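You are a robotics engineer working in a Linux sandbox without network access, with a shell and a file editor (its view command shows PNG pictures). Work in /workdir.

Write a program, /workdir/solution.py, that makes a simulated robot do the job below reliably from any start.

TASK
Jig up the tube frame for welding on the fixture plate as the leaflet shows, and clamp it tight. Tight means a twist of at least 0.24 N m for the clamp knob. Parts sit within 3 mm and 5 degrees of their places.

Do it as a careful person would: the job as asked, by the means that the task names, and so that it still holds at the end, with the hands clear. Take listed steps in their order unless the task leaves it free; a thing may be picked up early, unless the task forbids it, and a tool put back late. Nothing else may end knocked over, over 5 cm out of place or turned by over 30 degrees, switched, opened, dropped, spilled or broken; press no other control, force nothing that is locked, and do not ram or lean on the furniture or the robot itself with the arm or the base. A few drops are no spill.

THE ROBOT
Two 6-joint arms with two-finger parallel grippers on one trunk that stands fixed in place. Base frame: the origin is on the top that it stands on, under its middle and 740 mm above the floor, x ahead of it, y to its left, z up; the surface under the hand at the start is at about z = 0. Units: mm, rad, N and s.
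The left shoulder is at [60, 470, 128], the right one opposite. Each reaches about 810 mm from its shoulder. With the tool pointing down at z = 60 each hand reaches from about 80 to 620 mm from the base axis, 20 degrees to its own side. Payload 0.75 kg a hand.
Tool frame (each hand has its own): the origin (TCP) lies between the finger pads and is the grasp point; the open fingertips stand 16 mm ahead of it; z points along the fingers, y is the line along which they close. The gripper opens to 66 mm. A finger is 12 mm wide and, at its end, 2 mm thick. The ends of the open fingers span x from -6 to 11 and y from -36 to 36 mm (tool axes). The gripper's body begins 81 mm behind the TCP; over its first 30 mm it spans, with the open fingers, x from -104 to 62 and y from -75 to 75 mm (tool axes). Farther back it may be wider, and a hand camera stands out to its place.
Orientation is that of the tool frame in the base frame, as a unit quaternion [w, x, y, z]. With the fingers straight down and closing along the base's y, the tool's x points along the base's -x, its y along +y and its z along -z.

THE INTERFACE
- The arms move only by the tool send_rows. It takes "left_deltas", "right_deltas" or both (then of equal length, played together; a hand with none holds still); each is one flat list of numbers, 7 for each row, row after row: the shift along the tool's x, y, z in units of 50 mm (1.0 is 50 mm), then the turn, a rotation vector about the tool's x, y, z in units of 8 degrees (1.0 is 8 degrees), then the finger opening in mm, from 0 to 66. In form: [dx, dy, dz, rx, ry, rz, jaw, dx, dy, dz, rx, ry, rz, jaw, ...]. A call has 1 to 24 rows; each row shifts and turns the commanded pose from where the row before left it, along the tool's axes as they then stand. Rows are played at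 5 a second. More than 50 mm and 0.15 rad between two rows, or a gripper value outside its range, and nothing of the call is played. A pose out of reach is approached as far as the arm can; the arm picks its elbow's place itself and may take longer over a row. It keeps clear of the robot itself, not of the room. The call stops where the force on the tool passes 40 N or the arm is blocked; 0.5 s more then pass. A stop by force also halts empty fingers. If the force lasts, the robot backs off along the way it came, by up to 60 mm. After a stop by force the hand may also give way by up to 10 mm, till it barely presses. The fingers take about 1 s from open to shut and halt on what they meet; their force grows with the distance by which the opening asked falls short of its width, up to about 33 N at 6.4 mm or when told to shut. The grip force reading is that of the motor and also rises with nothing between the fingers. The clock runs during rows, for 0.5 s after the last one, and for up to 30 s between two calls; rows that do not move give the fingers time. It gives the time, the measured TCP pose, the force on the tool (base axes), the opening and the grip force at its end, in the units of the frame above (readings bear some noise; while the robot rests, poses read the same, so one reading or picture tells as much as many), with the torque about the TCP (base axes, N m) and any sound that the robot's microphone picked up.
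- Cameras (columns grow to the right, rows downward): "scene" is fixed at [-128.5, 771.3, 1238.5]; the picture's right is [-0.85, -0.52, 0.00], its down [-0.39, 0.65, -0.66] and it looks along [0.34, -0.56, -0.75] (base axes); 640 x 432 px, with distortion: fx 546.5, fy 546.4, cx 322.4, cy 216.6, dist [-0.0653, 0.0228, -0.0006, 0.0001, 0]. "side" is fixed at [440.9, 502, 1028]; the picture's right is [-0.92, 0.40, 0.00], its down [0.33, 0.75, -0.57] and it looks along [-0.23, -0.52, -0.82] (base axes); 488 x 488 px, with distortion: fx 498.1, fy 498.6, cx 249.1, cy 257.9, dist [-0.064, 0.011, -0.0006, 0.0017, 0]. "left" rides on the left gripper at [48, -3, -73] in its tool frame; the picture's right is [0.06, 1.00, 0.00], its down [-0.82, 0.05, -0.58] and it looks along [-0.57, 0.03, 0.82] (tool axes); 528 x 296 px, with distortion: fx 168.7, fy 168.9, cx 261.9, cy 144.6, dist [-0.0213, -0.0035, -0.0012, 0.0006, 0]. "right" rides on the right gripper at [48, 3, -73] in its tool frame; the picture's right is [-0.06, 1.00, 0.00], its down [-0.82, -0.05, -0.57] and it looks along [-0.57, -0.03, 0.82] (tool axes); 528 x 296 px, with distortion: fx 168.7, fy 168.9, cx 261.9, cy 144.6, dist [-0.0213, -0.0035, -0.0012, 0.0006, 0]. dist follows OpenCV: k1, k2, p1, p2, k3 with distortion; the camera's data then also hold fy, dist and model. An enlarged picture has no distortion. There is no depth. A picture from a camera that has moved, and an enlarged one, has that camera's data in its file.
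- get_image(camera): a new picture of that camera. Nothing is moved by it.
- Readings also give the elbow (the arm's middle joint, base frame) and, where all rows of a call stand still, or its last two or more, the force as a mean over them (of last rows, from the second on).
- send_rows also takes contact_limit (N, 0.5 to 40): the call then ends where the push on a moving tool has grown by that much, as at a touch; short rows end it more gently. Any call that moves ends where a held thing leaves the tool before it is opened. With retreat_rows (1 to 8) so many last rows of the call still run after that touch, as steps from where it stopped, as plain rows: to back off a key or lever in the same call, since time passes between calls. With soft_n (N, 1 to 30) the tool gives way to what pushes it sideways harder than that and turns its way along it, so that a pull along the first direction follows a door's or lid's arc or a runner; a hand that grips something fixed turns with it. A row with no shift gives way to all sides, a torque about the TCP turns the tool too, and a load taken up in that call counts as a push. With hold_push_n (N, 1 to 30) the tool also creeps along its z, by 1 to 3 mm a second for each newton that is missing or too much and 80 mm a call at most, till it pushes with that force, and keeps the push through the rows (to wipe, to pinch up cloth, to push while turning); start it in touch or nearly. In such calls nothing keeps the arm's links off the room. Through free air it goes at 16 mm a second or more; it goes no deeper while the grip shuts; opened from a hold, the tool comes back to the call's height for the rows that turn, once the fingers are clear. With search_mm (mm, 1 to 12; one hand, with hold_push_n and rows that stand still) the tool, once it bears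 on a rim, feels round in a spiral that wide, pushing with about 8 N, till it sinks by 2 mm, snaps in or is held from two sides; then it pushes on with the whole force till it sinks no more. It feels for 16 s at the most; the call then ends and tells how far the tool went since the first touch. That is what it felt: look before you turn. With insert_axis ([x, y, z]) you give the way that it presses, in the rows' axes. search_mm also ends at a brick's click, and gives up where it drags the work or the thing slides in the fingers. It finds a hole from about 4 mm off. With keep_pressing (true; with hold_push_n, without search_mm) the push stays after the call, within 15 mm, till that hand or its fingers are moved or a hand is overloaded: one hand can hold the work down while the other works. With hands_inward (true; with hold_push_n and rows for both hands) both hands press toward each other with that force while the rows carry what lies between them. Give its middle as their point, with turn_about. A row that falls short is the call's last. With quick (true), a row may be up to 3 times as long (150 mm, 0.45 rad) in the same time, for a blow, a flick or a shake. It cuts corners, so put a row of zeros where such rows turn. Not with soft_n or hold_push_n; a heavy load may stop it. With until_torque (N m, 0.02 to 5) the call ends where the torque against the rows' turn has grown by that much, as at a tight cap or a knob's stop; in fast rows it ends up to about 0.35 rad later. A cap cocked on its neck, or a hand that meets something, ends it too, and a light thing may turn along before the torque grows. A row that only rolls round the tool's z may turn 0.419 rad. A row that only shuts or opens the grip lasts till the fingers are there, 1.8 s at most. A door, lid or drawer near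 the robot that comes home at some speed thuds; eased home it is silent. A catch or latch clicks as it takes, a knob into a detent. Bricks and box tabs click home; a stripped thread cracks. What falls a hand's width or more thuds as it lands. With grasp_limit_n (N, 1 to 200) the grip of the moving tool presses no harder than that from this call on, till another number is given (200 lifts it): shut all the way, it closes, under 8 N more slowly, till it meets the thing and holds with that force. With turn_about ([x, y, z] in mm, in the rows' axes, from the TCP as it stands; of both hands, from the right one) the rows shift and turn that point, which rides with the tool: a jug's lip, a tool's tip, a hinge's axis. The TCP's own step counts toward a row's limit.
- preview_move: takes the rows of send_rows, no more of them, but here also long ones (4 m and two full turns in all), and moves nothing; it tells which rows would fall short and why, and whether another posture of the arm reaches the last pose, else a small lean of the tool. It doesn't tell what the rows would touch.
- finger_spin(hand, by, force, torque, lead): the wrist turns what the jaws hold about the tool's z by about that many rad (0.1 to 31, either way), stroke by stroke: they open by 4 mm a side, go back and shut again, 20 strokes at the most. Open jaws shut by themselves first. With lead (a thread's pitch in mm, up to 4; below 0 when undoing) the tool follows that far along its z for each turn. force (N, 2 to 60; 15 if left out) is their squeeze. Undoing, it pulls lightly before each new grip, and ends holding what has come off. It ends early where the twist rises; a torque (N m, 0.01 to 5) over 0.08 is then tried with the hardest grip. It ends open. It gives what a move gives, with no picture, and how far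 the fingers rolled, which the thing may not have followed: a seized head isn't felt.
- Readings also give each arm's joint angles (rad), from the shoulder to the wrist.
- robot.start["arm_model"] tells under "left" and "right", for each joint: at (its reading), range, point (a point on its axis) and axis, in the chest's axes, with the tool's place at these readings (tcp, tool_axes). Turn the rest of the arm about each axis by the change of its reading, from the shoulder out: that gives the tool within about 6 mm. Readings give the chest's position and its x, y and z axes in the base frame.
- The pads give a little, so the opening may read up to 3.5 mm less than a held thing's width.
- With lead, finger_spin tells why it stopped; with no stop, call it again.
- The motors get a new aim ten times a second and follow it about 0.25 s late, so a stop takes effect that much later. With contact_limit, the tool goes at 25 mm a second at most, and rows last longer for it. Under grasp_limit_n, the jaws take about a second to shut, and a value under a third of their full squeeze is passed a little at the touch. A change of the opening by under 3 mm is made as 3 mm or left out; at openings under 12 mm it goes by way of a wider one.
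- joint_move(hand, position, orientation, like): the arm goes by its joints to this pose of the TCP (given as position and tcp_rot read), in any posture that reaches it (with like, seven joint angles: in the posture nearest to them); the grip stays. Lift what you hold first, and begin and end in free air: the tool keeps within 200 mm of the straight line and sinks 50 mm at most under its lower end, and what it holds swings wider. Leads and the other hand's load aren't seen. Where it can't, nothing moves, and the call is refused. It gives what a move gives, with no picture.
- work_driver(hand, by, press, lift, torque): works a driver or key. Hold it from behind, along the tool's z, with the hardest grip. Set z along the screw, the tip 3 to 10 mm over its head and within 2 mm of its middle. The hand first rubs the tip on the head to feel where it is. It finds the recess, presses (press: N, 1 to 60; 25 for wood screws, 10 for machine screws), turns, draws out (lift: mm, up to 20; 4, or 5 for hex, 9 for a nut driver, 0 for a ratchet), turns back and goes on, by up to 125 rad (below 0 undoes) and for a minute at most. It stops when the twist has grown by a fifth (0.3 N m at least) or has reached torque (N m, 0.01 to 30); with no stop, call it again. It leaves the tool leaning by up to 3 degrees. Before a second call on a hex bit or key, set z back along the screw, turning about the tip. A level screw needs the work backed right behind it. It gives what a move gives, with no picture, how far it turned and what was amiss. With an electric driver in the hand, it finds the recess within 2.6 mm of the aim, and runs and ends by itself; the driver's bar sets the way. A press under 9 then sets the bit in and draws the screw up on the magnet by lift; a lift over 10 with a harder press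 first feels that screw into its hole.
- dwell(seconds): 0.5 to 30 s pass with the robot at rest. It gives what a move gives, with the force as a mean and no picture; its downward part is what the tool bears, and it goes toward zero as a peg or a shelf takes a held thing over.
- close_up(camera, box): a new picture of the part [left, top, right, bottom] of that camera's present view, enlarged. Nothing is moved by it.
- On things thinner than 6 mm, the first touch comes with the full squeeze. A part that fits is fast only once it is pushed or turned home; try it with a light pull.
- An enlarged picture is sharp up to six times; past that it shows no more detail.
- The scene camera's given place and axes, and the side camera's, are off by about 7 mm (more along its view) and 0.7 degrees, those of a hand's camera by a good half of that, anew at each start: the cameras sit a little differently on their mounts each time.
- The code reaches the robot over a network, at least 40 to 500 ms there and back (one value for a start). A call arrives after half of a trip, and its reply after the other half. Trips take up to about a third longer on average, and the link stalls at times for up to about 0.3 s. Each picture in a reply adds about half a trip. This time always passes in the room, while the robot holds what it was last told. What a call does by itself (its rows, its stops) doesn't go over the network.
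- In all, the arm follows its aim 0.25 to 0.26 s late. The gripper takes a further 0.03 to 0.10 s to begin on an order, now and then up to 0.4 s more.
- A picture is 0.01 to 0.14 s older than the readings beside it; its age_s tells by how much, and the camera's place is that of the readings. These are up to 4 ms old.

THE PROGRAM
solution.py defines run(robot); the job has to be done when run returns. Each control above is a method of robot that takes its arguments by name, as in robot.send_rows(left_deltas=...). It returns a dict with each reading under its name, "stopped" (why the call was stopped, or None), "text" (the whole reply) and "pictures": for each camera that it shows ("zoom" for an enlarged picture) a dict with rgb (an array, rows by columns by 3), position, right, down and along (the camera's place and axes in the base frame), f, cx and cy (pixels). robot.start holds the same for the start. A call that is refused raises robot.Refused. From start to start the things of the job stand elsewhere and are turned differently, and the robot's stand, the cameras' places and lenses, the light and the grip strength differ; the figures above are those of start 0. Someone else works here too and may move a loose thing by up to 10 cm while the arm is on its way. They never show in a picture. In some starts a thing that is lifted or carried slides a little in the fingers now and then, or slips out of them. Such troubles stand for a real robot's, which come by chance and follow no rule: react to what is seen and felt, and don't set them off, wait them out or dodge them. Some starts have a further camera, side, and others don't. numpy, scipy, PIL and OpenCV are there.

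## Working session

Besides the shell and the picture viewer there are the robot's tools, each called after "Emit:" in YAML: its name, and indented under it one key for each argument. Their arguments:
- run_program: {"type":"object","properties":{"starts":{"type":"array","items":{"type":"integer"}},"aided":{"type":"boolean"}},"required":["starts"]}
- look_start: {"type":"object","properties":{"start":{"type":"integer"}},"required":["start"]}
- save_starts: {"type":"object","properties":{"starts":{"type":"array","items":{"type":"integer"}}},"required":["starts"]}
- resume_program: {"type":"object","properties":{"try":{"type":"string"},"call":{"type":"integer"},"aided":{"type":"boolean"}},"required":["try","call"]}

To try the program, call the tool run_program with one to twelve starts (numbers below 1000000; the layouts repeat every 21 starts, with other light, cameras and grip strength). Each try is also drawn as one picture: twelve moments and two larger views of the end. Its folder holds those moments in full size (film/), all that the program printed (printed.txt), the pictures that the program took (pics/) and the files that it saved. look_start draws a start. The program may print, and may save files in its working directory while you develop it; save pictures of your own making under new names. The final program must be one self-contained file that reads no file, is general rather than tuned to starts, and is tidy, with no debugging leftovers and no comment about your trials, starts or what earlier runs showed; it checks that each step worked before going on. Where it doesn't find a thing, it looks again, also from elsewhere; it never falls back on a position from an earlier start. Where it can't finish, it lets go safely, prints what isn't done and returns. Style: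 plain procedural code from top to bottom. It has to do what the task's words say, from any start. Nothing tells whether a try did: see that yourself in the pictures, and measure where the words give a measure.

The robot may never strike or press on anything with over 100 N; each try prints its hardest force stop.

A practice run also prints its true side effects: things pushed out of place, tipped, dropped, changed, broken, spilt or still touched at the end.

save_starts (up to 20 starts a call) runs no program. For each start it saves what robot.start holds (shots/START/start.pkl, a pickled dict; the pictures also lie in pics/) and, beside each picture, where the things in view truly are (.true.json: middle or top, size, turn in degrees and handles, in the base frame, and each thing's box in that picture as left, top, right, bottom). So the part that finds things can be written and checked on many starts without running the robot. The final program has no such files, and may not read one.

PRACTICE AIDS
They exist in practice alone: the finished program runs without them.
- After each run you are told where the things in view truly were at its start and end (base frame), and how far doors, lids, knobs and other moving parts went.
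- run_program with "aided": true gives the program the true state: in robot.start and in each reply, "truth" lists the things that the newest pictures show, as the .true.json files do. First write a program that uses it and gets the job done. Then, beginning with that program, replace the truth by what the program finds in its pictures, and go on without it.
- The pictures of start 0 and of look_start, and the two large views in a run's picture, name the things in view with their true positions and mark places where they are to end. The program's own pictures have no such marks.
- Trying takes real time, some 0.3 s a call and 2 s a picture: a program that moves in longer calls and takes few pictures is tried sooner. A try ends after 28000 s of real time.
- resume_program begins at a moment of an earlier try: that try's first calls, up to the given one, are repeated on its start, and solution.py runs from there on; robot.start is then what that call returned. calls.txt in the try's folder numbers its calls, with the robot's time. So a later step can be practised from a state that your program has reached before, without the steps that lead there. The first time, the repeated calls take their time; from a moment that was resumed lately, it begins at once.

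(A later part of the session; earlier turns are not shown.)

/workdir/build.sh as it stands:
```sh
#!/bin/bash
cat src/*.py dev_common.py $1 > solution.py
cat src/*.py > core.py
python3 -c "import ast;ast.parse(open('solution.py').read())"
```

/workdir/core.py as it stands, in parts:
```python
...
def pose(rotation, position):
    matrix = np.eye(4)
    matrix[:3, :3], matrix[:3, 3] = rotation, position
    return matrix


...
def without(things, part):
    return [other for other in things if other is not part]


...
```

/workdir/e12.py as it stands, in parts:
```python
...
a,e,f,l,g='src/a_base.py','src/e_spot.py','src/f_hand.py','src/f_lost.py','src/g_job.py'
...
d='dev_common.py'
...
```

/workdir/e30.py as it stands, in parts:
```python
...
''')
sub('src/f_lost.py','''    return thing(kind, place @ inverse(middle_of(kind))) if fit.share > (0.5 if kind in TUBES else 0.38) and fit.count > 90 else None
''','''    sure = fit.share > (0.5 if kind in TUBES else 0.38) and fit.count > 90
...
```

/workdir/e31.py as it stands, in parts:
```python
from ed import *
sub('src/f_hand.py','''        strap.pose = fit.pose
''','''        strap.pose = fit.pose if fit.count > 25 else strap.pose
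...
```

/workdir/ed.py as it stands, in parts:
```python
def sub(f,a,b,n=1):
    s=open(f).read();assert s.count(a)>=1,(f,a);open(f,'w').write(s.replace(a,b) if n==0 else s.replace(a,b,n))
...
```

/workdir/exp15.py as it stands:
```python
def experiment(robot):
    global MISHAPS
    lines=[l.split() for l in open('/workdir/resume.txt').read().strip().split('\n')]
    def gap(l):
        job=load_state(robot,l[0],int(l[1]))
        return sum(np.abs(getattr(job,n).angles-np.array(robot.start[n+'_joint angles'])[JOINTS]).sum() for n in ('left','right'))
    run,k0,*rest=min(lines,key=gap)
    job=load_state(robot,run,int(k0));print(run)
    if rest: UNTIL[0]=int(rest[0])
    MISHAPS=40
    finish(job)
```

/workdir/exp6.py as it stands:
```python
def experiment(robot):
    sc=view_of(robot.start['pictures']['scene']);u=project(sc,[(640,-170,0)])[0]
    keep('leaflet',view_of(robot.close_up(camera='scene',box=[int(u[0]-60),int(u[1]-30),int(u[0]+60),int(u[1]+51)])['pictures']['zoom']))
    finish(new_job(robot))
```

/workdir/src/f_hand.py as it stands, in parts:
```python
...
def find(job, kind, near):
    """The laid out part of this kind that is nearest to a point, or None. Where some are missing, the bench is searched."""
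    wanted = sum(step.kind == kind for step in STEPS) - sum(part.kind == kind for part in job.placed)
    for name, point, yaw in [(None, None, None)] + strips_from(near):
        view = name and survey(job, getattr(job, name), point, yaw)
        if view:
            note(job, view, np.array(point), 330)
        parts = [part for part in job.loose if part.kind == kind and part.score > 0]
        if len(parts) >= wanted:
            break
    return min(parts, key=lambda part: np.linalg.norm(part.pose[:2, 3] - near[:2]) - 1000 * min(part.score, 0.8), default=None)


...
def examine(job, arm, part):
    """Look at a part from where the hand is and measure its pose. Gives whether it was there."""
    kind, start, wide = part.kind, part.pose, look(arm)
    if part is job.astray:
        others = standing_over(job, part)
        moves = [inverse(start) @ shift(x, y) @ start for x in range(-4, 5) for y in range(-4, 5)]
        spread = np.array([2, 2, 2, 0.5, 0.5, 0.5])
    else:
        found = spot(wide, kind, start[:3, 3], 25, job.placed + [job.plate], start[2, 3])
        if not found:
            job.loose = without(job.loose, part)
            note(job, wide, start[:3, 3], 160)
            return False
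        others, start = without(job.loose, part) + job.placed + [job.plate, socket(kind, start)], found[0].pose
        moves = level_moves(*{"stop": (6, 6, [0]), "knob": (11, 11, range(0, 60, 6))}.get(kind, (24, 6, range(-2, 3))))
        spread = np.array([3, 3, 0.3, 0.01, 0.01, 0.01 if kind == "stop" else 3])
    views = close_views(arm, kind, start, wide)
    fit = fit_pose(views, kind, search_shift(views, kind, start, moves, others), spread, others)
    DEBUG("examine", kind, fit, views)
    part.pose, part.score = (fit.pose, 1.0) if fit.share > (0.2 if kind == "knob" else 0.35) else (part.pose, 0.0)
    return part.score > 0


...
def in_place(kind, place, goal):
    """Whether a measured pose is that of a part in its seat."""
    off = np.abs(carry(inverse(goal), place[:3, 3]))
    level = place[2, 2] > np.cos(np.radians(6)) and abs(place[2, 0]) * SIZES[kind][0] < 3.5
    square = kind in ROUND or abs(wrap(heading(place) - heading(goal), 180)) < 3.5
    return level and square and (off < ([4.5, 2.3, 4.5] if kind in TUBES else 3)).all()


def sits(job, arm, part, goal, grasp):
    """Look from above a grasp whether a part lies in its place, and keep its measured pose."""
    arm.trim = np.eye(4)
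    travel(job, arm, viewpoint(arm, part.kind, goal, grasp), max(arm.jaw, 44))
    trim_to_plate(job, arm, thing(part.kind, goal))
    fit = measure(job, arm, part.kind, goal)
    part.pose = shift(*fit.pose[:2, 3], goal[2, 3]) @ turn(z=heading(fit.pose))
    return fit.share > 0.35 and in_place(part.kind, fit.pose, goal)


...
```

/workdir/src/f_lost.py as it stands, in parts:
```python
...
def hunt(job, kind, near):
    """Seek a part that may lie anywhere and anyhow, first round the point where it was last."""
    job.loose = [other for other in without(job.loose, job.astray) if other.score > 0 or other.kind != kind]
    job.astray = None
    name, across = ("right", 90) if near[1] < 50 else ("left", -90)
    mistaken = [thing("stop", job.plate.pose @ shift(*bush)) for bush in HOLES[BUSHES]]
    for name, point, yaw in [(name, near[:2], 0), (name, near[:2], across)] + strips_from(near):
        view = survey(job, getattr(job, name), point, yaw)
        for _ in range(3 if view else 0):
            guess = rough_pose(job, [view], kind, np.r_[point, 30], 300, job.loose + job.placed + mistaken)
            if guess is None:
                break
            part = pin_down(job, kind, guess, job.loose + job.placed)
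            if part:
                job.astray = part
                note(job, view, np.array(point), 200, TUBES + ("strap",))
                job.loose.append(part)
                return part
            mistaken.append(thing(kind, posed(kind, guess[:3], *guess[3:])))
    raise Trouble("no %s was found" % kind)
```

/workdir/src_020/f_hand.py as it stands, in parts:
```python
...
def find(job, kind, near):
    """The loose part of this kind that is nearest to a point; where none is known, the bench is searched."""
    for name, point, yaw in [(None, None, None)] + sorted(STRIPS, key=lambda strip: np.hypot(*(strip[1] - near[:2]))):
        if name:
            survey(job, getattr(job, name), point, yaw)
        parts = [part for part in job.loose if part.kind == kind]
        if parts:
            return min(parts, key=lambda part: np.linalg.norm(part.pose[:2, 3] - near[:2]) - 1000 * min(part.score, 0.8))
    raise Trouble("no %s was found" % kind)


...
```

```bash
cd /workdir; for s in 7 11 12 16 19; do tail -1 runs/039_start$s/printed.txt; done; printf "039_start7 60 8\n039_start11 60 8\n039_start12 60 8\n039_start16 60 17\n039_start19 60 17\n" > resume.txt
```

```text
stop 363 -363 12 t90; stop 372 -408 37 t0; stop 394 -534 32 t91; stop 407 -385 32 t90; stop 452 -455 23 t0; stop 452 -511 23 t0; fence 275 -401 20 t0; fence 282 -491 32 t90; knob 235 -438 58 t151
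stop 400 -366 16 t48; stop 439 -467 32 t90; stop 419 -519 23 t0; stop 474 -405 23 t0; stop 476 -461 23 t0; stop 475 -518 23 t0; fence 306 -363 12 t90; fence 300 -461 20 t0; knob 262 -482 40 t62
stop 357 -409 32 t90; stop 387 -474 32 t90; stop 391 -508 23 t0; stop 336 -311 44 t90; stop 405 -362 29 t32; stop 465 -507 32 t92; fence 276 -390 34 t0; fence 277 -449 34 t0; knob 204 -547 24 t101
stop 452 -224 12 t90; stop 423 -459 23 t0; stop 429 -516 23 t0; stop 338 -312 44 t90; stop 451 -400 37 t0; stop 464 -500 37 t0; fence 303 -353 45 t23; fence 306 -468 34 t0; knob 265 -376 36 t171
stop 358 -402 32 t90; stop 380 -458 23 t0; stop 367 -511 32 t90; stop 431 -397 23 t0; stop 436 -456 23 t0; stop 707 -442 12 t90; fence 267 -368 21 t60; fence 264 -464 34 t0; knob 265 -563 22 t99
```

Emit:
resume_program:
  try: "039_start12"
  call: 181

```text
start 12: the program ran to its end; ended at 1344 s after 489 calls; force stops 1, the hardest at 43 N; side effects: none; picture: runs/048_start12/film.png
truly, at the start (base frame, mm): round stop middle [388.0, -394.0, 23.0], turned -88.0 degrees; round stop middle [390.0, -451.0, 23.0], turned -88.0 degrees; round stop middle [391.0, -508.0, 23.0], turned -88.0 degrees; round stop middle [443.0, -392.0, 23.0], turned -88.0 degrees; round stop middle [445.0, -449.0, 23.0], turned -88.0 degrees; round stop middle [446.0, -506.0, 23.0], turned -88.0 degrees; fence bar middle [268.0, -397.0, 20.0], turned -88.0 degrees; fence bar middle [270.0, -454.0, 20.0], turned -88.0 degrees; long tube middle [286.0, -9.0, 13.0], turned 5.0 degrees; long tube middle [297.0, 55.0, 13.0], turned -2.0 degrees; short tube middle [250.0, 104.0, 13.0], turned 4.0 degrees; short tube middle [416.0, 137.0, 13.0], turned -12.0 degrees; short tube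 middle [317.0, 214.0, 13.0], turned 6.0 degrees; clamp strap middle [474.0, -44.0, 5.0], turned -84.0 degrees; clamp strap middle [466.0, -254.0, 5.0], turned -88.0 degrees; clamp knob middle [226.0, -518.0, 41.0], turned -88.0 degrees
truly, at the end (base frame, mm): round stop middle [399.0, -267.0, 44.0], turned 1.0 degrees; round stop middle [250.0, -175.0, 35.0], turned 88.0 degrees; round stop middle [400.0, -125.0, 35.0], turned -85.0 degrees; round stop middle [200.0, -275.0, 35.0], turned -81.0 degrees; round stop middle [200.0, -125.0, 35.0], turned -121.0 degrees; round stop middle [350.0, -225.0, 35.0], turned 61.0 degrees; fence bar middle [300.0, -325.0, 32.0], turned -90.0 degrees; fence bar middle [300.0, -75.0, 32.0], turned -90.0 degrees; long tube middle [286.0, -9.0, 13.0], turned 5.0 degrees; long tube middle [297.0, 55.0, 13.0], turned -2.0 degrees; short tube middle [250.0, 104.0, 13.0], turned 4.0 degrees; short tube middle [416.0, 137.0, 13.0], turned -12.0 degrees; short tube middle [317.0, 214.0, 13.0], turned 6.0 degrees; clamp strap middle [474.0, -44.0, 5.0], turned -84.0 degrees; clamp strap middle [466.0, -254.0, 5.0], turned -88.0 degrees; clamp knob middle [204.0, -547.0, 24.0], turned 1.0 degrees
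039_start12
7 found
Mishap: the stop does not sit.
Mishap: stopped in row 6 (right hand): the force on the tool passed its limit at 43 N (the readings are from after the stop); the commanded pose is now the measured one.
Mishap: the stop is not where it was.
Mishap: the stop is not where it was.
Mishap: the fingers missed the stop.
Mishap: the stop is not where it was.
Mishap: the stop is not where it was.
Mishap: there is no way to take the stop.
Mishap: the fence has been moved.
Mishap: the fence is not where it was.
Mishap: the fence has been moved.
until
```

```bash
cd /workdir; cut -c1-150 runs/048_start12/notes.txt | grep -v -E "bring|twist|trim|wiggle" | head -130
```

```text
0 STATE 0 call 183
21 examine stop sh0.97 n98 #14
26 grasp stop [-0.1 -0.2 -0.6 -0.2 0.1 -0.2] 22.9 pitch 0 yaw 90
26 grip stop sh0.97 n67 #15 [0.7 0.8 -0.2 -0.0 -0.1 -0.0] / 0.97 0.97
29 grip stop sh0.85 n62 #17 [-0.1 0.0 -0.3 -0.0 -0.0 0.0] / 0.85 0.92
33 seated stop [0.2 -0.0 0.3 -0.1 0.0 0.0]
37 measure stop sh0.92 n93 #19 [0.1 0.1 0.2 -0.1 -0.0 2.0] [100.1 75.1 20.2]
37 STATE 1 call 241
39 examine stop sh0.49 n49 #21
44 grasp stop [0.0 0.4 -0.2 -0.0 0.1 -0.0] 22.9 pitch 0 yaw 90
44 grip stop sh0.42 n30 #22 [-0.4 0.2 -0.0 -0.0 -0.0 0.0] / 0.42 0.42
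47 grip stop sh0.42 n31 #24 [-0.5 0.1 0.0 -0.0 -0.0 0.0] / 0.42 0.49
52 seated stop [0.9 -3.3 -0.6 -0.1 0.1 -0.4]
56 measure stop sh0.31 n27 #26 [1.5 -6.9 -0.5 -0.0 -0.1 -2.0] [-98.5 68.1 19.5]
56 FAIL stop the stop does not sit call 267
56 STATE 50 call 267
61 pin stop sh0.72 n253 #31 [206.3 -134.6 47.1] [-38.0 -4.5 42.2] -99.2
62 examine stop sh0.94 n68 #33
66 grasp stop [0.4 1.2 -0.3 -0.3 0.5 -0.3] 22.9 pitch 0 yaw 89
66 grip stop sh0.95 n71 #34 [0.2 0.8 -0.1 -0.0 0.1 0.0] / 0.95 0.95
69 grip stop sh0.89 n66 #36 [0.0 0.5 0.3 -0.0 0.0 0.0] / 0.89 0.92
73 seated stop [0.1 0.1 -0.4 -0.0 0.1 -0.1]
77 measure stop sh0.97 n83 #38 [0.1 0.4 -0.6 0.0 -0.2 -1.0] [-99.6 74.9 19.4]
77 STATE 2 call 303
79 examine stop sh0.46 n46 #40
82 TROUBLE right stopped in row 6 (right hand): the force on the tool passed its limit at 43 N (the reading [404.9 -467.3 53.6] 44.0 rows 6 [-3.2 0.4 
82 FAIL stop stopped in row 6 (right hand): the force on the tool passed its limit at 43 N (t call 311
82 STATE 51 call 311
87 pin stop sh0.55 n211 #45 [404.7 -466.7 31.4] [-57.0 -0.1 0.4] 11.1
88 examine stop sh0.75 n99 #47
93 grasp stop [0.7 1.5 -0.8 -0.5 0.3 -0.2] 22.9 pitch 48 yaw 25
93 grip stop sh0.82 n77 #48 [0.3 -0.2 0.3 0.0 0.0 -0.1] / 0.82 0.82
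96 grip stop sh0.81 n77 #50 [0.2 0.2 -0.3 0.0 0.0 -0.1] / 0.81 0.72
102 seated stop [1.0 -0.0 -0.7 0.1 -0.5 -0.1]
106 measure stop sh0.90 n86 #52 [0.2 0.3 -0.2 -0.0 0.0 -0.0] [-50.0 25.3 19.8]
106 STATE 3 call 350
108 examine stop sh0.29 n29 #54
108 FAIL stop the stop is not where it was call 354
108 STATE 52 call 354
114 examine stop sh0.28 n29 #60
114 FAIL stop the stop is not where it was call 369
114 STATE 53 call 369
121 examine stop sh0.39 n39 #67
125 FAIL stop the fingers missed the stop call 390
125 STATE 54 call 390
132 pin stop sh0.74 n272 #72 [477.8 -505.8 33.2] [-57.0 0.1 1.7] -0.6
134 examine stop sh0.08 n9 #74
134 FAIL stop the stop is not where it was call 409
134 STATE 55 call 409
140 pin stop sh0.70 n254 #80 [399.7 -474.5 31.8] [-57.0 0.1 -0.1] 106.2
142 examine stop sh0.84 n109 #82
147 grasp stop [-0.0 0.5 -0.9 0.1 -0.2 0.3] 22.9 pitch 90 yaw 132
147 grip stop sh0.82 n78 #83 [0.2 1.1 0.2 0.0 0.0 -0.0] / 0.82 0.82
158 pin stop sh0.73 n274 #87 [281.8 -98.5 42.9] [-57.0 0.1 1.7] -85.4
159 examine stop sh0.69 n91 #89
163 grasp stop [-0.6 -0.4 0.2 0.1 -0.1 -0.1] 22.9 pitch 48 yaw -90
163 grip stop sh0.75 n69 #90 [-0.3 -1.0 0.1 0.0 -0.0 -0.0] / 0.75 0.75
166 grip stop sh0.71 n65 #92 [0.5 0.0 0.4 -0.0 -0.0 0.0] / 0.71 0.79
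170 seated stop [-0.2 0.0 1.0 -0.1 -0.1 -0.0]
174 measure stop sh0.86 n89 #94 [0.1 -0.0 0.2 0.1 -0.1 -1.0] [50.0 -25.1 20.2]
174 STATE 4 call 472
176 examine stop sh0.30 n31 #96
176 FAIL stop the stop is not where it was call 476
176 STATE 56 call 476
183 examine stop sh0.51 n52 #103
187 grasp stop [0.4 0.9 -0.8 0.1 -0.0 0.2] 22.9 pitch 0 yaw -90
187 grip stop sh0.57 n40 #104 [-0.2 0.1 0.0 0.0 0.0 0.0] / 0.57 0.57
190 grip stop sh0.45 n33 #106 [-0.4 -0.3 -0.1 -0.0 0.0 -0.0] / 0.45 0.56
194 seated stop [0.0 -0.7 -0.5 -0.2 -0.2 0.1]
198 measure stop sh0.50 n51 #108 [-0.4 1.0 -0.3 0.1 0.0 2.0] [99.6 -74.0 19.7]
198 STATE 5 call 513
199 FAIL stop there is no way to take the stop call 514
199 STATE 57 call 514
203 pin stop sh0.64 n237 #113 [334.4 -309.7 44.7] [-57.0 -0.0 1.0] 177.2
204 examine stop sh0.94 n79 #115
209 grasp stop [-1.4 -1.0 0.9 0.0 -0.1 0.3] 22.9 pitch 30 yaw -1
209 grip stop sh0.98 n47 #116 [0.4 -0.5 0.5 -0.0 -0.0 -0.0] / 0.98 0.98
212 grip stop sh0.94 n45 #118 [0.6 0.2 0.4 -0.0 -0.0 0.0] / 0.94 1.00
219 seated stop [0.0 -0.2 0.6 -0.2 -0.0 -0.3]
223 measure stop sh1.00 n64 #120 [0.3 -0.4 -0.3 -0.0 0.0 2.0] [-100.3 -74.6 19.7]
223 STATE 6 call 553
224 examine fence sh0.40 n144 #122
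228 grasp fence [-1.0 -1.0 -0.5 0.1 0.2 -0.0] 20.8 pitch 0 yaw 2
228 FAIL fence the fence has been moved call 564
228 STATE 58 call 564
235 pin fence sh0.76 n580 #128 [282.6 -446.7 41.2] [0.4 -1.4 57.0] 2.3
236 examine fence sh0.91 n359 #130
240 grasp fence [0.5 1.7 -0.6 -0.2 0.2 0.0] 23.2 pitch 0 yaw 2
240 grip fence sh0.71 n92 #131 [0.5 -0.4 -0.4 -0.0 0.0 -0.3] / 0.71 0.71
243 grip fence sh0.78 n101 #133 [0.2 -0.1 -0.3 0.0 0.1 -0.1] / 0.78 0.81
247 seated fence [0.4 -0.8 -0.1 -0.1 -0.1 0.0]
251 measure fence sh0.86 n170 #135 [0.2 -0.1 -1.3 0.2 -0.4 -0.0] [0.2 124.9 11.7]
251 STATE 7 call 605
252 examine fence sh0.29 n106 #137
252 FAIL fence the fence is not where it was call 610
252 STATE 59 call 610
256 examine fence sh0.41 n150 #142
260 grasp fence [-0.7 -0.7 -0.0 -0.1 -0.3 -0.3] 20.8 pitch 0 yaw 1
260 FAIL fence the fence has been moved call 629
260 STATE 60 call 629
267 pin fence sh0.77 n578 #148 [281.3 -386.9 41.3] [0.1 -1.3 57.0] 1.9
268 examine fence sh0.86 n337 #150
272 grasp fence [-0.8 0.4 -0.7 -0.1 -0.1 -0.0] 23.2 pitch 0 yaw 2
272 grip fence sh0.74 n96 #151 [0.3 -0.4 -0.3 -0.0 -0.2 -0.2] / 0.74 0.74
275 grip fence sh0.82 n106 #153 [0.4 0.1 0.1 0.0 0.2 -0.0] / 0.82 0.82
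281 seated fence [-0.0 -0.3 -0.3 0.2 -0.3 0.1]
285 measure fence sh0.88 n173 #155 [0.6 0.0 -1.9 0.0 -0.7 0.2] [0.6 -125.0 11.1]
```

View /workdir/runs/048_start12/film.png

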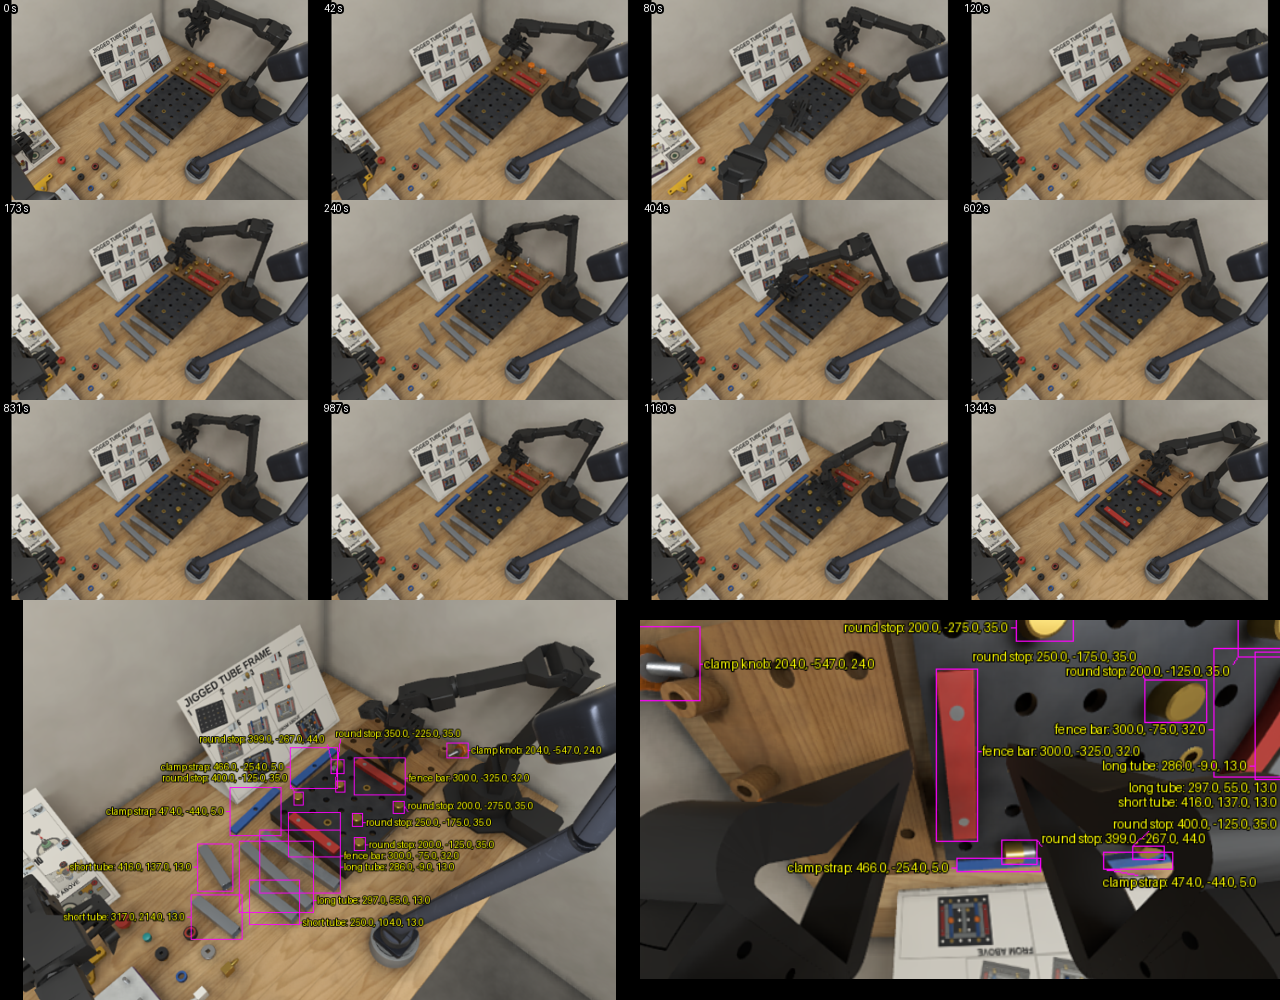

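```bash
cd /workdir; cat > an51.py <<'EOF'
import glob,re,collections,numpy as np,sys
D=collections.defaultdict(list)
for f in sorted(sum([glob.glob('runs/%s_*/notes.txt'%r) for r in sys.argv[1:]],[])):
    for l in open(f):
        m=re.match(r'\d+ (examine|grip|SLID|measure|pin|strap|trim) (stop|fence|long tube|short tube|strap|knob|plate) sh([\d.]+) n(\d+)',l)
        if m: D[m[1],m[2]].append((float(m[3]),int(m[4]),f.split('/')[1]))
for k in sorted(D):
    v=sorted(D[k]);s=np.array([a[0] for a in v]);n=np.array([a[1] for a in v])
    print('%-8s %-10s N%4d'%(*k,len(v)),'low',s[:6],'p5 %.2f med %.2f'%(np.percentile(s,5),np.median(s)),'n min',n.min(),v[0][2])
EOF
python3 an51.py 036 037
```

```text
SLID     fence      N   3 low [0.83 0.88 0.88] p5 0.83 med 0.88 n min 109 037_start17
SLID     knob       N   1 low [0.79] p5 0.79 med 0.79 n min 141 036_start13
SLID     long tube  N   7 low [0.82 0.91 0.92 0.93 0.93 0.95] p5 0.85 med 0.93 n min 86 037_start17
SLID     short tube N  17 low [0.76 0.82 0.84 0.86 0.87 0.88] p5 0.81 med 0.89 n min 70 036_start7
SLID     stop       N   3 low [0.88 0.89 1.  ] p5 0.88 med 0.89 n min 66 037_start19
SLID     strap      N   2 low [1. 1.] p5 1.00 med 1.00 n min 105 037_start23
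examine  fence      N  29 low [0.81 0.89 0.89 0.9  0.91 0.91] p5 0.89 med 0.94 n min 261 037_start19
examine  knob       N  32 low [0.28 0.33 0.42 0.54 0.59 0.6 ] p5 0.38 med 0.72 n min 36 036_start10
examine  long tube  N  29 low [0.74 0.81 0.81 0.82 0.82 0.83] p5 0.81 med 0.88 n min 192 037_start21
examine  short tube N  86 low [0.59 0.64 0.69 0.69 0.7  0.71] p5 0.70 med 0.85 n min 135 037_start18
examine  stop       N  87 low [0.56 0.59 0.61 0.62 0.63 0.64] p5 0.63 med 0.88 n min 57 037_start21
examine  strap      N  32 low [0.9  0.92 0.94 0.98 0.99 1.  ] p5 0.93 med 1.00 n min 248 037_start23
grip     fence      N  54 low [0.66 0.69 0.7  0.71 0.72 0.73] p5 0.71 med 0.77 n min 91 037_start17
grip     knob       N  61 low [0.38 0.38 0.38 0.41 0.45 0.46] p5 0.41 med 0.79 n min 40 036_start9
grip     long tube  N  50 low [0.33 0.59 0.6  0.61 0.68 0.71] p5 0.60 med 0.83 n min 35 037_start25
grip     short tube N 111 low [0.24 0.34 0.36 0.4  0.44 0.51] p5 0.52 med 0.80 n min 22 036_start7
grip     stop       N 168 low [0.56 0.65 0.71 0.77 0.77 0.77] p5 0.81 med 0.92 n min 35 036_start9
grip     strap      N  55 low [0.61 0.96 0.97 0.97 0.98 0.98] p5 0.97 med 1.00 n min 72 036_start10
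measure  fence      N  28 low [0.92 0.92 0.93 0.93 0.93 0.93] p5 0.92 med 0.93 n min 166 037_start18
measure  knob       N 196 low [0.61 0.63 0.66 0.66 0.66 0.66] p5 0.68 med 0.75 n min 67 036_start7
measure  long tube  N  35 low [0.92 0.96 0.96 0.96 0.96 0.97] p5 0.96 med 0.99 n min 155 036_start12
measure  short tube N  48 low [0.76 0.8  0.81 0.82 0.84 0.85] p5 0.81 med 0.98 n min 62 037_start17
measure  stop       N  84 low [0.82 0.83 0.86 0.86 0.87 0.87] p5 0.87 med 0.93 n min 84 036_start10
measure  strap      N  36 low [0.87 0.88 0.91 0.99 0.99 0.99] p5 0.90 med 1.00 n min 119 037_start22
pin      fence      N   1 low [0.74] p5 0.74 med 0.74 n min 397 037_start17
pin      knob       N   2 low [0.62 0.7 ] p5 0.62 med 0.66 n min 344 036_start12
pin      long tube  N   1 low [0.72] p5 0.72 med 0.72 n min 391 037_start18
pin      short tube N   3 low [0.64 0.64 0.88] p5 0.64 med 0.64 n min 218 036_start13
pin      stop       N   3 low [0.65 0.71 0.79] p5 0.66 med 0.71 n min 244 036_start10
pin      strap      N   3 low [0.88 1.   1.  ] p5 0.89 med 1.00 n min 288 036_start10
strap    knob       N  32 low [0.85 0.9  0.91 0.92 0.92 0.92] p5 0.91 med 0.99 n min 58 037_start23
trim     plate      N 503 low [0.7  0.73 0.76 0.76 0.76 0.77] p5 0.84 med 0.95 n min 6 036_start12
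```

```bash
cd /workdir; cat > e32.py <<'EOF'
from ed import *
sub('src/f_hand.py','''    part.pose, part.score = (fit.pose, 1.0) if fit.share > (0.2 if kind == "knob" else 0.35) else (part.pose, 0.0)
    return part.score > 0
''','''    if fit.share < (0.2 if kind == "knob" else 0.35 if part is job.astray else 0.53):
        job.astray = part
        return False
    part.pose, part.score = fit.pose, 1.0
    return True
''')
sub('src/f_hand.py','''    """Look at a part from where the hand is and measure its pose. Gives whether it was there."""''',
'''    """Look at a part from where the hand is and measure its pose. Gives whether it was there; one whose edges do not
    fit lies otherwise than thought, and counts as gone astray."""''')
sub('src/f_hand.py','''if part.kind == kind and part.score > 0]''','''if part.kind == kind]''')
sub('src/f_lost.py','''    job.loose = [other for other in without(job.loose, job.astray) if other.score > 0 or other.kind != kind]
    job.astray = None
''','''    job.loose, job.astray = without(job.loose, job.astray), None
''')
sub('src/f_hand.py','''    return fit.share > 0.35 and in_place(part.kind, fit.pose, goal)''','''    return fit.share > (0.5 if part.kind == "knob" else 0.65) and in_place(part.kind, fit.pose, goal)''')
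EOF
python3 e32.py; grep -n "score" src/f_hand.py src/f_lost.py src/g_job.py | cut -c1-170; python3 final.py; ./build.sh exp15.py; cat resume.txt
```

```text
src/f_hand.py:125:    return min(parts, key=lambda part: np.linalg.norm(part.pose[:2, 3] - near[:2]) - 1000 * min(part.score, 0.8), default=None)
src/f_hand.py:172:    part.pose, part.score = fit.pose, 1.0
src/f_lost.py:69:    scores = agreement(maps, kind, guesses)
src/f_lost.py:70:    guesses, scores = guesses[np.argsort(-scores)[:40]], -np.sort(-scores)[:40]
src/f_lost.py:76:        guesses[gained > scores], scores = tried[gained > scores], np.maximum(scores, gained)
src/f_lost.py:77:    return guesses[scores.argmax()] if scores.max() > 0.2 else None
unused ['run'] twice set()
1899 lines; longer than 130: []
039_start7 60 8
039_start11 60 8
039_start12 60 8
039_start16 60 17
039_start19 60 17
```

Emit:
resume_program:
  try: "039_start7"
  call: 177

```text
start 7: the program ran to its end; ended at 1205 s after 457 calls; force stops 1, the hardest at 47 N; side effects: none; picture: runs/049_start7/film.png
truly, at the start (base frame, mm): round stop middle [395.0, -400.0, 23.0], turned -89.0 degrees; round stop middle [397.0, -457.0, 23.0], turned -89.0 degrees; round stop middle [398.0, -514.0, 23.0], turned -89.0 degrees; round stop middle [450.0, -398.0, 23.0], turned -89.0 degrees; round stop middle [452.0, -455.0, 23.0], turned -89.0 degrees; round stop middle [453.0, -512.0, 23.0], turned -89.0 degrees; fence bar middle [275.0, -402.0, 20.0], turned -89.0 degrees; fence bar middle [277.0, -459.0, 20.0], turned -89.0 degrees; long tube middle [246.0, -14.0, 13.0], turned 1.0 degrees; long tube middle [282.0, 36.0, 13.0], turned -2.0 degrees; short tube middle [255.0, 98.0, 13.0], turned -10.0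 degrees; short tube middle [472.0, 121.0, 13.0], turned -14.0 degrees; short tube middle [181.0, 193.0, 13.0], turned 4.0 degrees; clamp strap middle [486.0, -27.0, 5.0], turned -86.0 degrees; clamp strap middle [481.0, -245.0, 5.0], turned -98.0 degrees; clamp knob middle [233.0, -523.0, 41.0], turned -89.0 degrees
truly, at the end (base frame, mm): round stop middle [200.0, -275.0, 35.0], turned -156.0 degrees; round stop middle [400.0, -125.0, 35.0], turned -88.0 degrees; round stop middle [400.0, -275.0, 35.0], turned -79.0 degrees; round stop middle [200.0, -125.0, 35.0], turned -111.0 degrees; round stop middle [250.0, -175.0, 35.0], turned -88.0 degrees; round stop middle [350.0, -225.0, 35.0], turned -96.0 degrees; fence bar middle [300.0, -75.0, 32.0], turned -90.0 degrees; fence bar middle [300.0, -325.0, 32.0], turned 90.0 degrees; long tube middle [246.0, -14.0, 13.0], turned 1.0 degrees; long tube middle [282.0, 36.0, 13.0], turned -2.0 degrees; short tube middle [255.0, 98.0, 13.0], turned -10.0 degrees; short tube middle [472.0, 121.0, 13.0], turned -14.0 degrees; short tube middle [181.0, 193.0, 13.0], turned 4.0 degrees; clamp strap middle [486.0, -27.0, 5.0], turned -86.0 degrees; clamp strap middle [481.0, -245.0, 5.0], turned -98.0 degrees; clamp knob middle [196.0, -471.0, 33.0], turned 179.0 degrees
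039_start7
7 found
Mishap: the stop is not where it was.
Mishap: the stop is not where it was.
Mishap: the stop is not where it was.
Mishap: the stop is not where it was.
Mishap: the fence is not where it was.
Mishap: the fence slipped out of the fingers.
until
```

```bash
cd /workdir; cut -c1-170 runs/049_start7/notes.txt | grep -v -E "bring|twist|trim|wiggle|grip |seated|STATE" | head -80
```

```text
20 examine stop sh0.40 n41 #14
20 FAIL stop the stop is not where it was call 216
25 pin stop sh0.75 n241 #19 [371.8 -405.9 44.1] [-0.6 0.1 57.0] 0.0
26 examine stop sh0.88 n90 #21
30 grasp stop [-1.8 -0.4 -1.3 0.0 -0.5 -0.1] 23.0 pitch 0 yaw -0
43 measure stop sh0.82 n84 #26 [-0.2 -0.3 -0.2 -0.0 0.1 1.0] [99.8 74.7 19.8]
44 examine stop sh0.34 n34 #28
44 FAIL stop the stop is not where it was call 257
49 pin stop sh0.77 n290 #33 [399.7 -382.4 32.0] [-57.0 -0.0 0.7] -178.6
50 examine stop sh0.81 n91 #35
54 grasp stop [0.1 -1.3 0.2 0.2 0.3 0.1] 22.7 pitch 42 yaw 21
65 measure stop sh0.99 n98 #40 [0.1 -0.1 -0.1 -0.1 -0.1 -2.0] [-100.1 75.1 19.9]
75 examine stop sh0.86 n88 #49
80 grasp stop [-0.2 0.3 0.3 -0.0 0.0 -0.1] 22.7 pitch 0 yaw 90
91 measure stop sh0.94 n95 #54 [-0.1 0.0 -0.4 0.0 0.0 2.0] [-50.1 25.0 19.6]
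92 examine stop sh0.91 n92 #56
96 grasp stop [1.3 -0.5 -0.1 -0.2 0.2 -0.1] 22.7 pitch 0 yaw 90
107 measure stop sh0.88 n90 #61 [0.4 0.3 0.1 0.0 0.0 1.0] [50.4 -24.7 20.1]
108 examine stop sh0.42 n42 #63
108 FAIL stop the stop is not where it was call 361
112 pin stop sh0.81 n188 #67 [393.0 -540.5 31.1] [-57.0 0.0 -0.8] 80.9
114 examine stop sh0.88 n116 #69
118 grasp stop [-2.0 1.2 0.1 -0.2 0.0 -0.3] 22.7 pitch 112 yaw 82
129 pin stop sh0.80 n287 #74 [273.8 -98.1 43.7] [-57.0 0.0 -0.8] 87.4
130 examine stop sh0.81 n107 #76
135 grasp stop [1.3 0.9 -1.0 0.0 0.2 -0.2] 22.7 pitch 48 yaw -90
138 SLID stop sh0.84 n81 #79 [0.4 -0.3 1.7 -0.0 -0.4 0.1] / 0.68 0.84
147 measure stop sh0.88 n91 #81 [0.4 -0.0 -0.0 -0.1 -0.0 -2.0] [100.0 -75.4 20.0]
148 examine stop sh0.36 n36 #83
148 FAIL stop the stop is not where it was call 425
153 pin stop sh0.70 n266 #88 [355.4 -360.8 11.7] [-57.0 0.0 -0.2] 0.7
155 examine stop sh0.79 n88 #90
160 grasp stop [-1.8 -0.6 -0.7 -0.1 -0.1 -0.5] 33.3 pitch 90 yaw -88
171 pin stop sh0.80 n288 #95 [271.8 -98.5 43.8] [-57.0 0.0 -0.1] 88.9
172 examine stop sh0.83 n109 #97
177 grasp stop [1.1 -0.4 0.2 0.1 0.1 -0.3] 22.7 pitch 48 yaw -90
188 measure stop sh0.91 n80 #102 [0.0 0.1 -0.1 -0.0 0.0 2.0] [-100.1 -75.0 19.9]
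189 examine fence sh0.79 n304 #104
194 grasp fence [-1.5 -0.2 -1.8 -0.0 -0.2 0.3] 23.4 pitch 0 yaw 2
209 measure fence sh0.86 n171 #109 [0.4 -0.2 -1.2 0.1 -0.2 0.1] [0.4 124.8 11.8]
210 examine fence sh0.49 n178 #111
210 FAIL fence the fence is not where it was call 528
215 pin fence sh0.56 n509 #116 [284.4 -497.4 20.6] [-1.6 56.9 -2.8] 5.5
217 examine fence sh0.79 n285 #118
222 grasp fence [-1.0 0.3 1.6 -0.2 0.2 -0.9] 12.5 pitch 90 yaw 5
228 grasp fence [-0.4 4.2 1.6 -0.9 0.2 -0.5] 24.3 pitch 40 yaw 10
236 grasp fence [-0.9 0.2 0.6 0.0 0.0 0.0] 23.4 pitch 26 yaw -90
239 TROUBLE right the fence slipped out of the fingers [322.4 -264.9 126.2] 0.0 rows 16 [-0.7 -0.5 0.3] [-0.5 0.2 0.2] 
239 FAIL fence the fence slipped out of the fingers call 577
244 pin fence sh0.68 n574 #128 [348.3 -181.6 43.5] [-0.1 -57.0 0.1] -26.8
246 examine fence sh0.85 n496 #130
250 grasp fence [0.1 2.4 -1.0 -0.3 -0.0 -0.3] 12.5 pitch 90 yaw -27
256 grasp fence [0.9 3.8 0.0 -0.5 0.2 -0.5] 23.4 pitch 40 yaw -0
264 grasp fence [1.1 0.2 -0.1 -0.1 0.1 0.2] 23.4 pitch 26 yaw -90
269 SLID fence sh1.00 n95 #137 [-0.7 -1.2 5.1 -0.0 -0.5 0.0] / 0.31 1.00
277 measure fence sh0.95 n176 #139 [-0.1 -0.1 -1.1 0.0 -0.7 0.4] [-0.1 -125.1 11.9]
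```

```bash
cd /workdir; grep -n -i -E "stopp|force" runs/049_start7/calls.txt | head -5 | cut -c1-200; rm -rf src_049; cp -r src src_049; ./build.sh exp6.py
```

```text
(no output)
```

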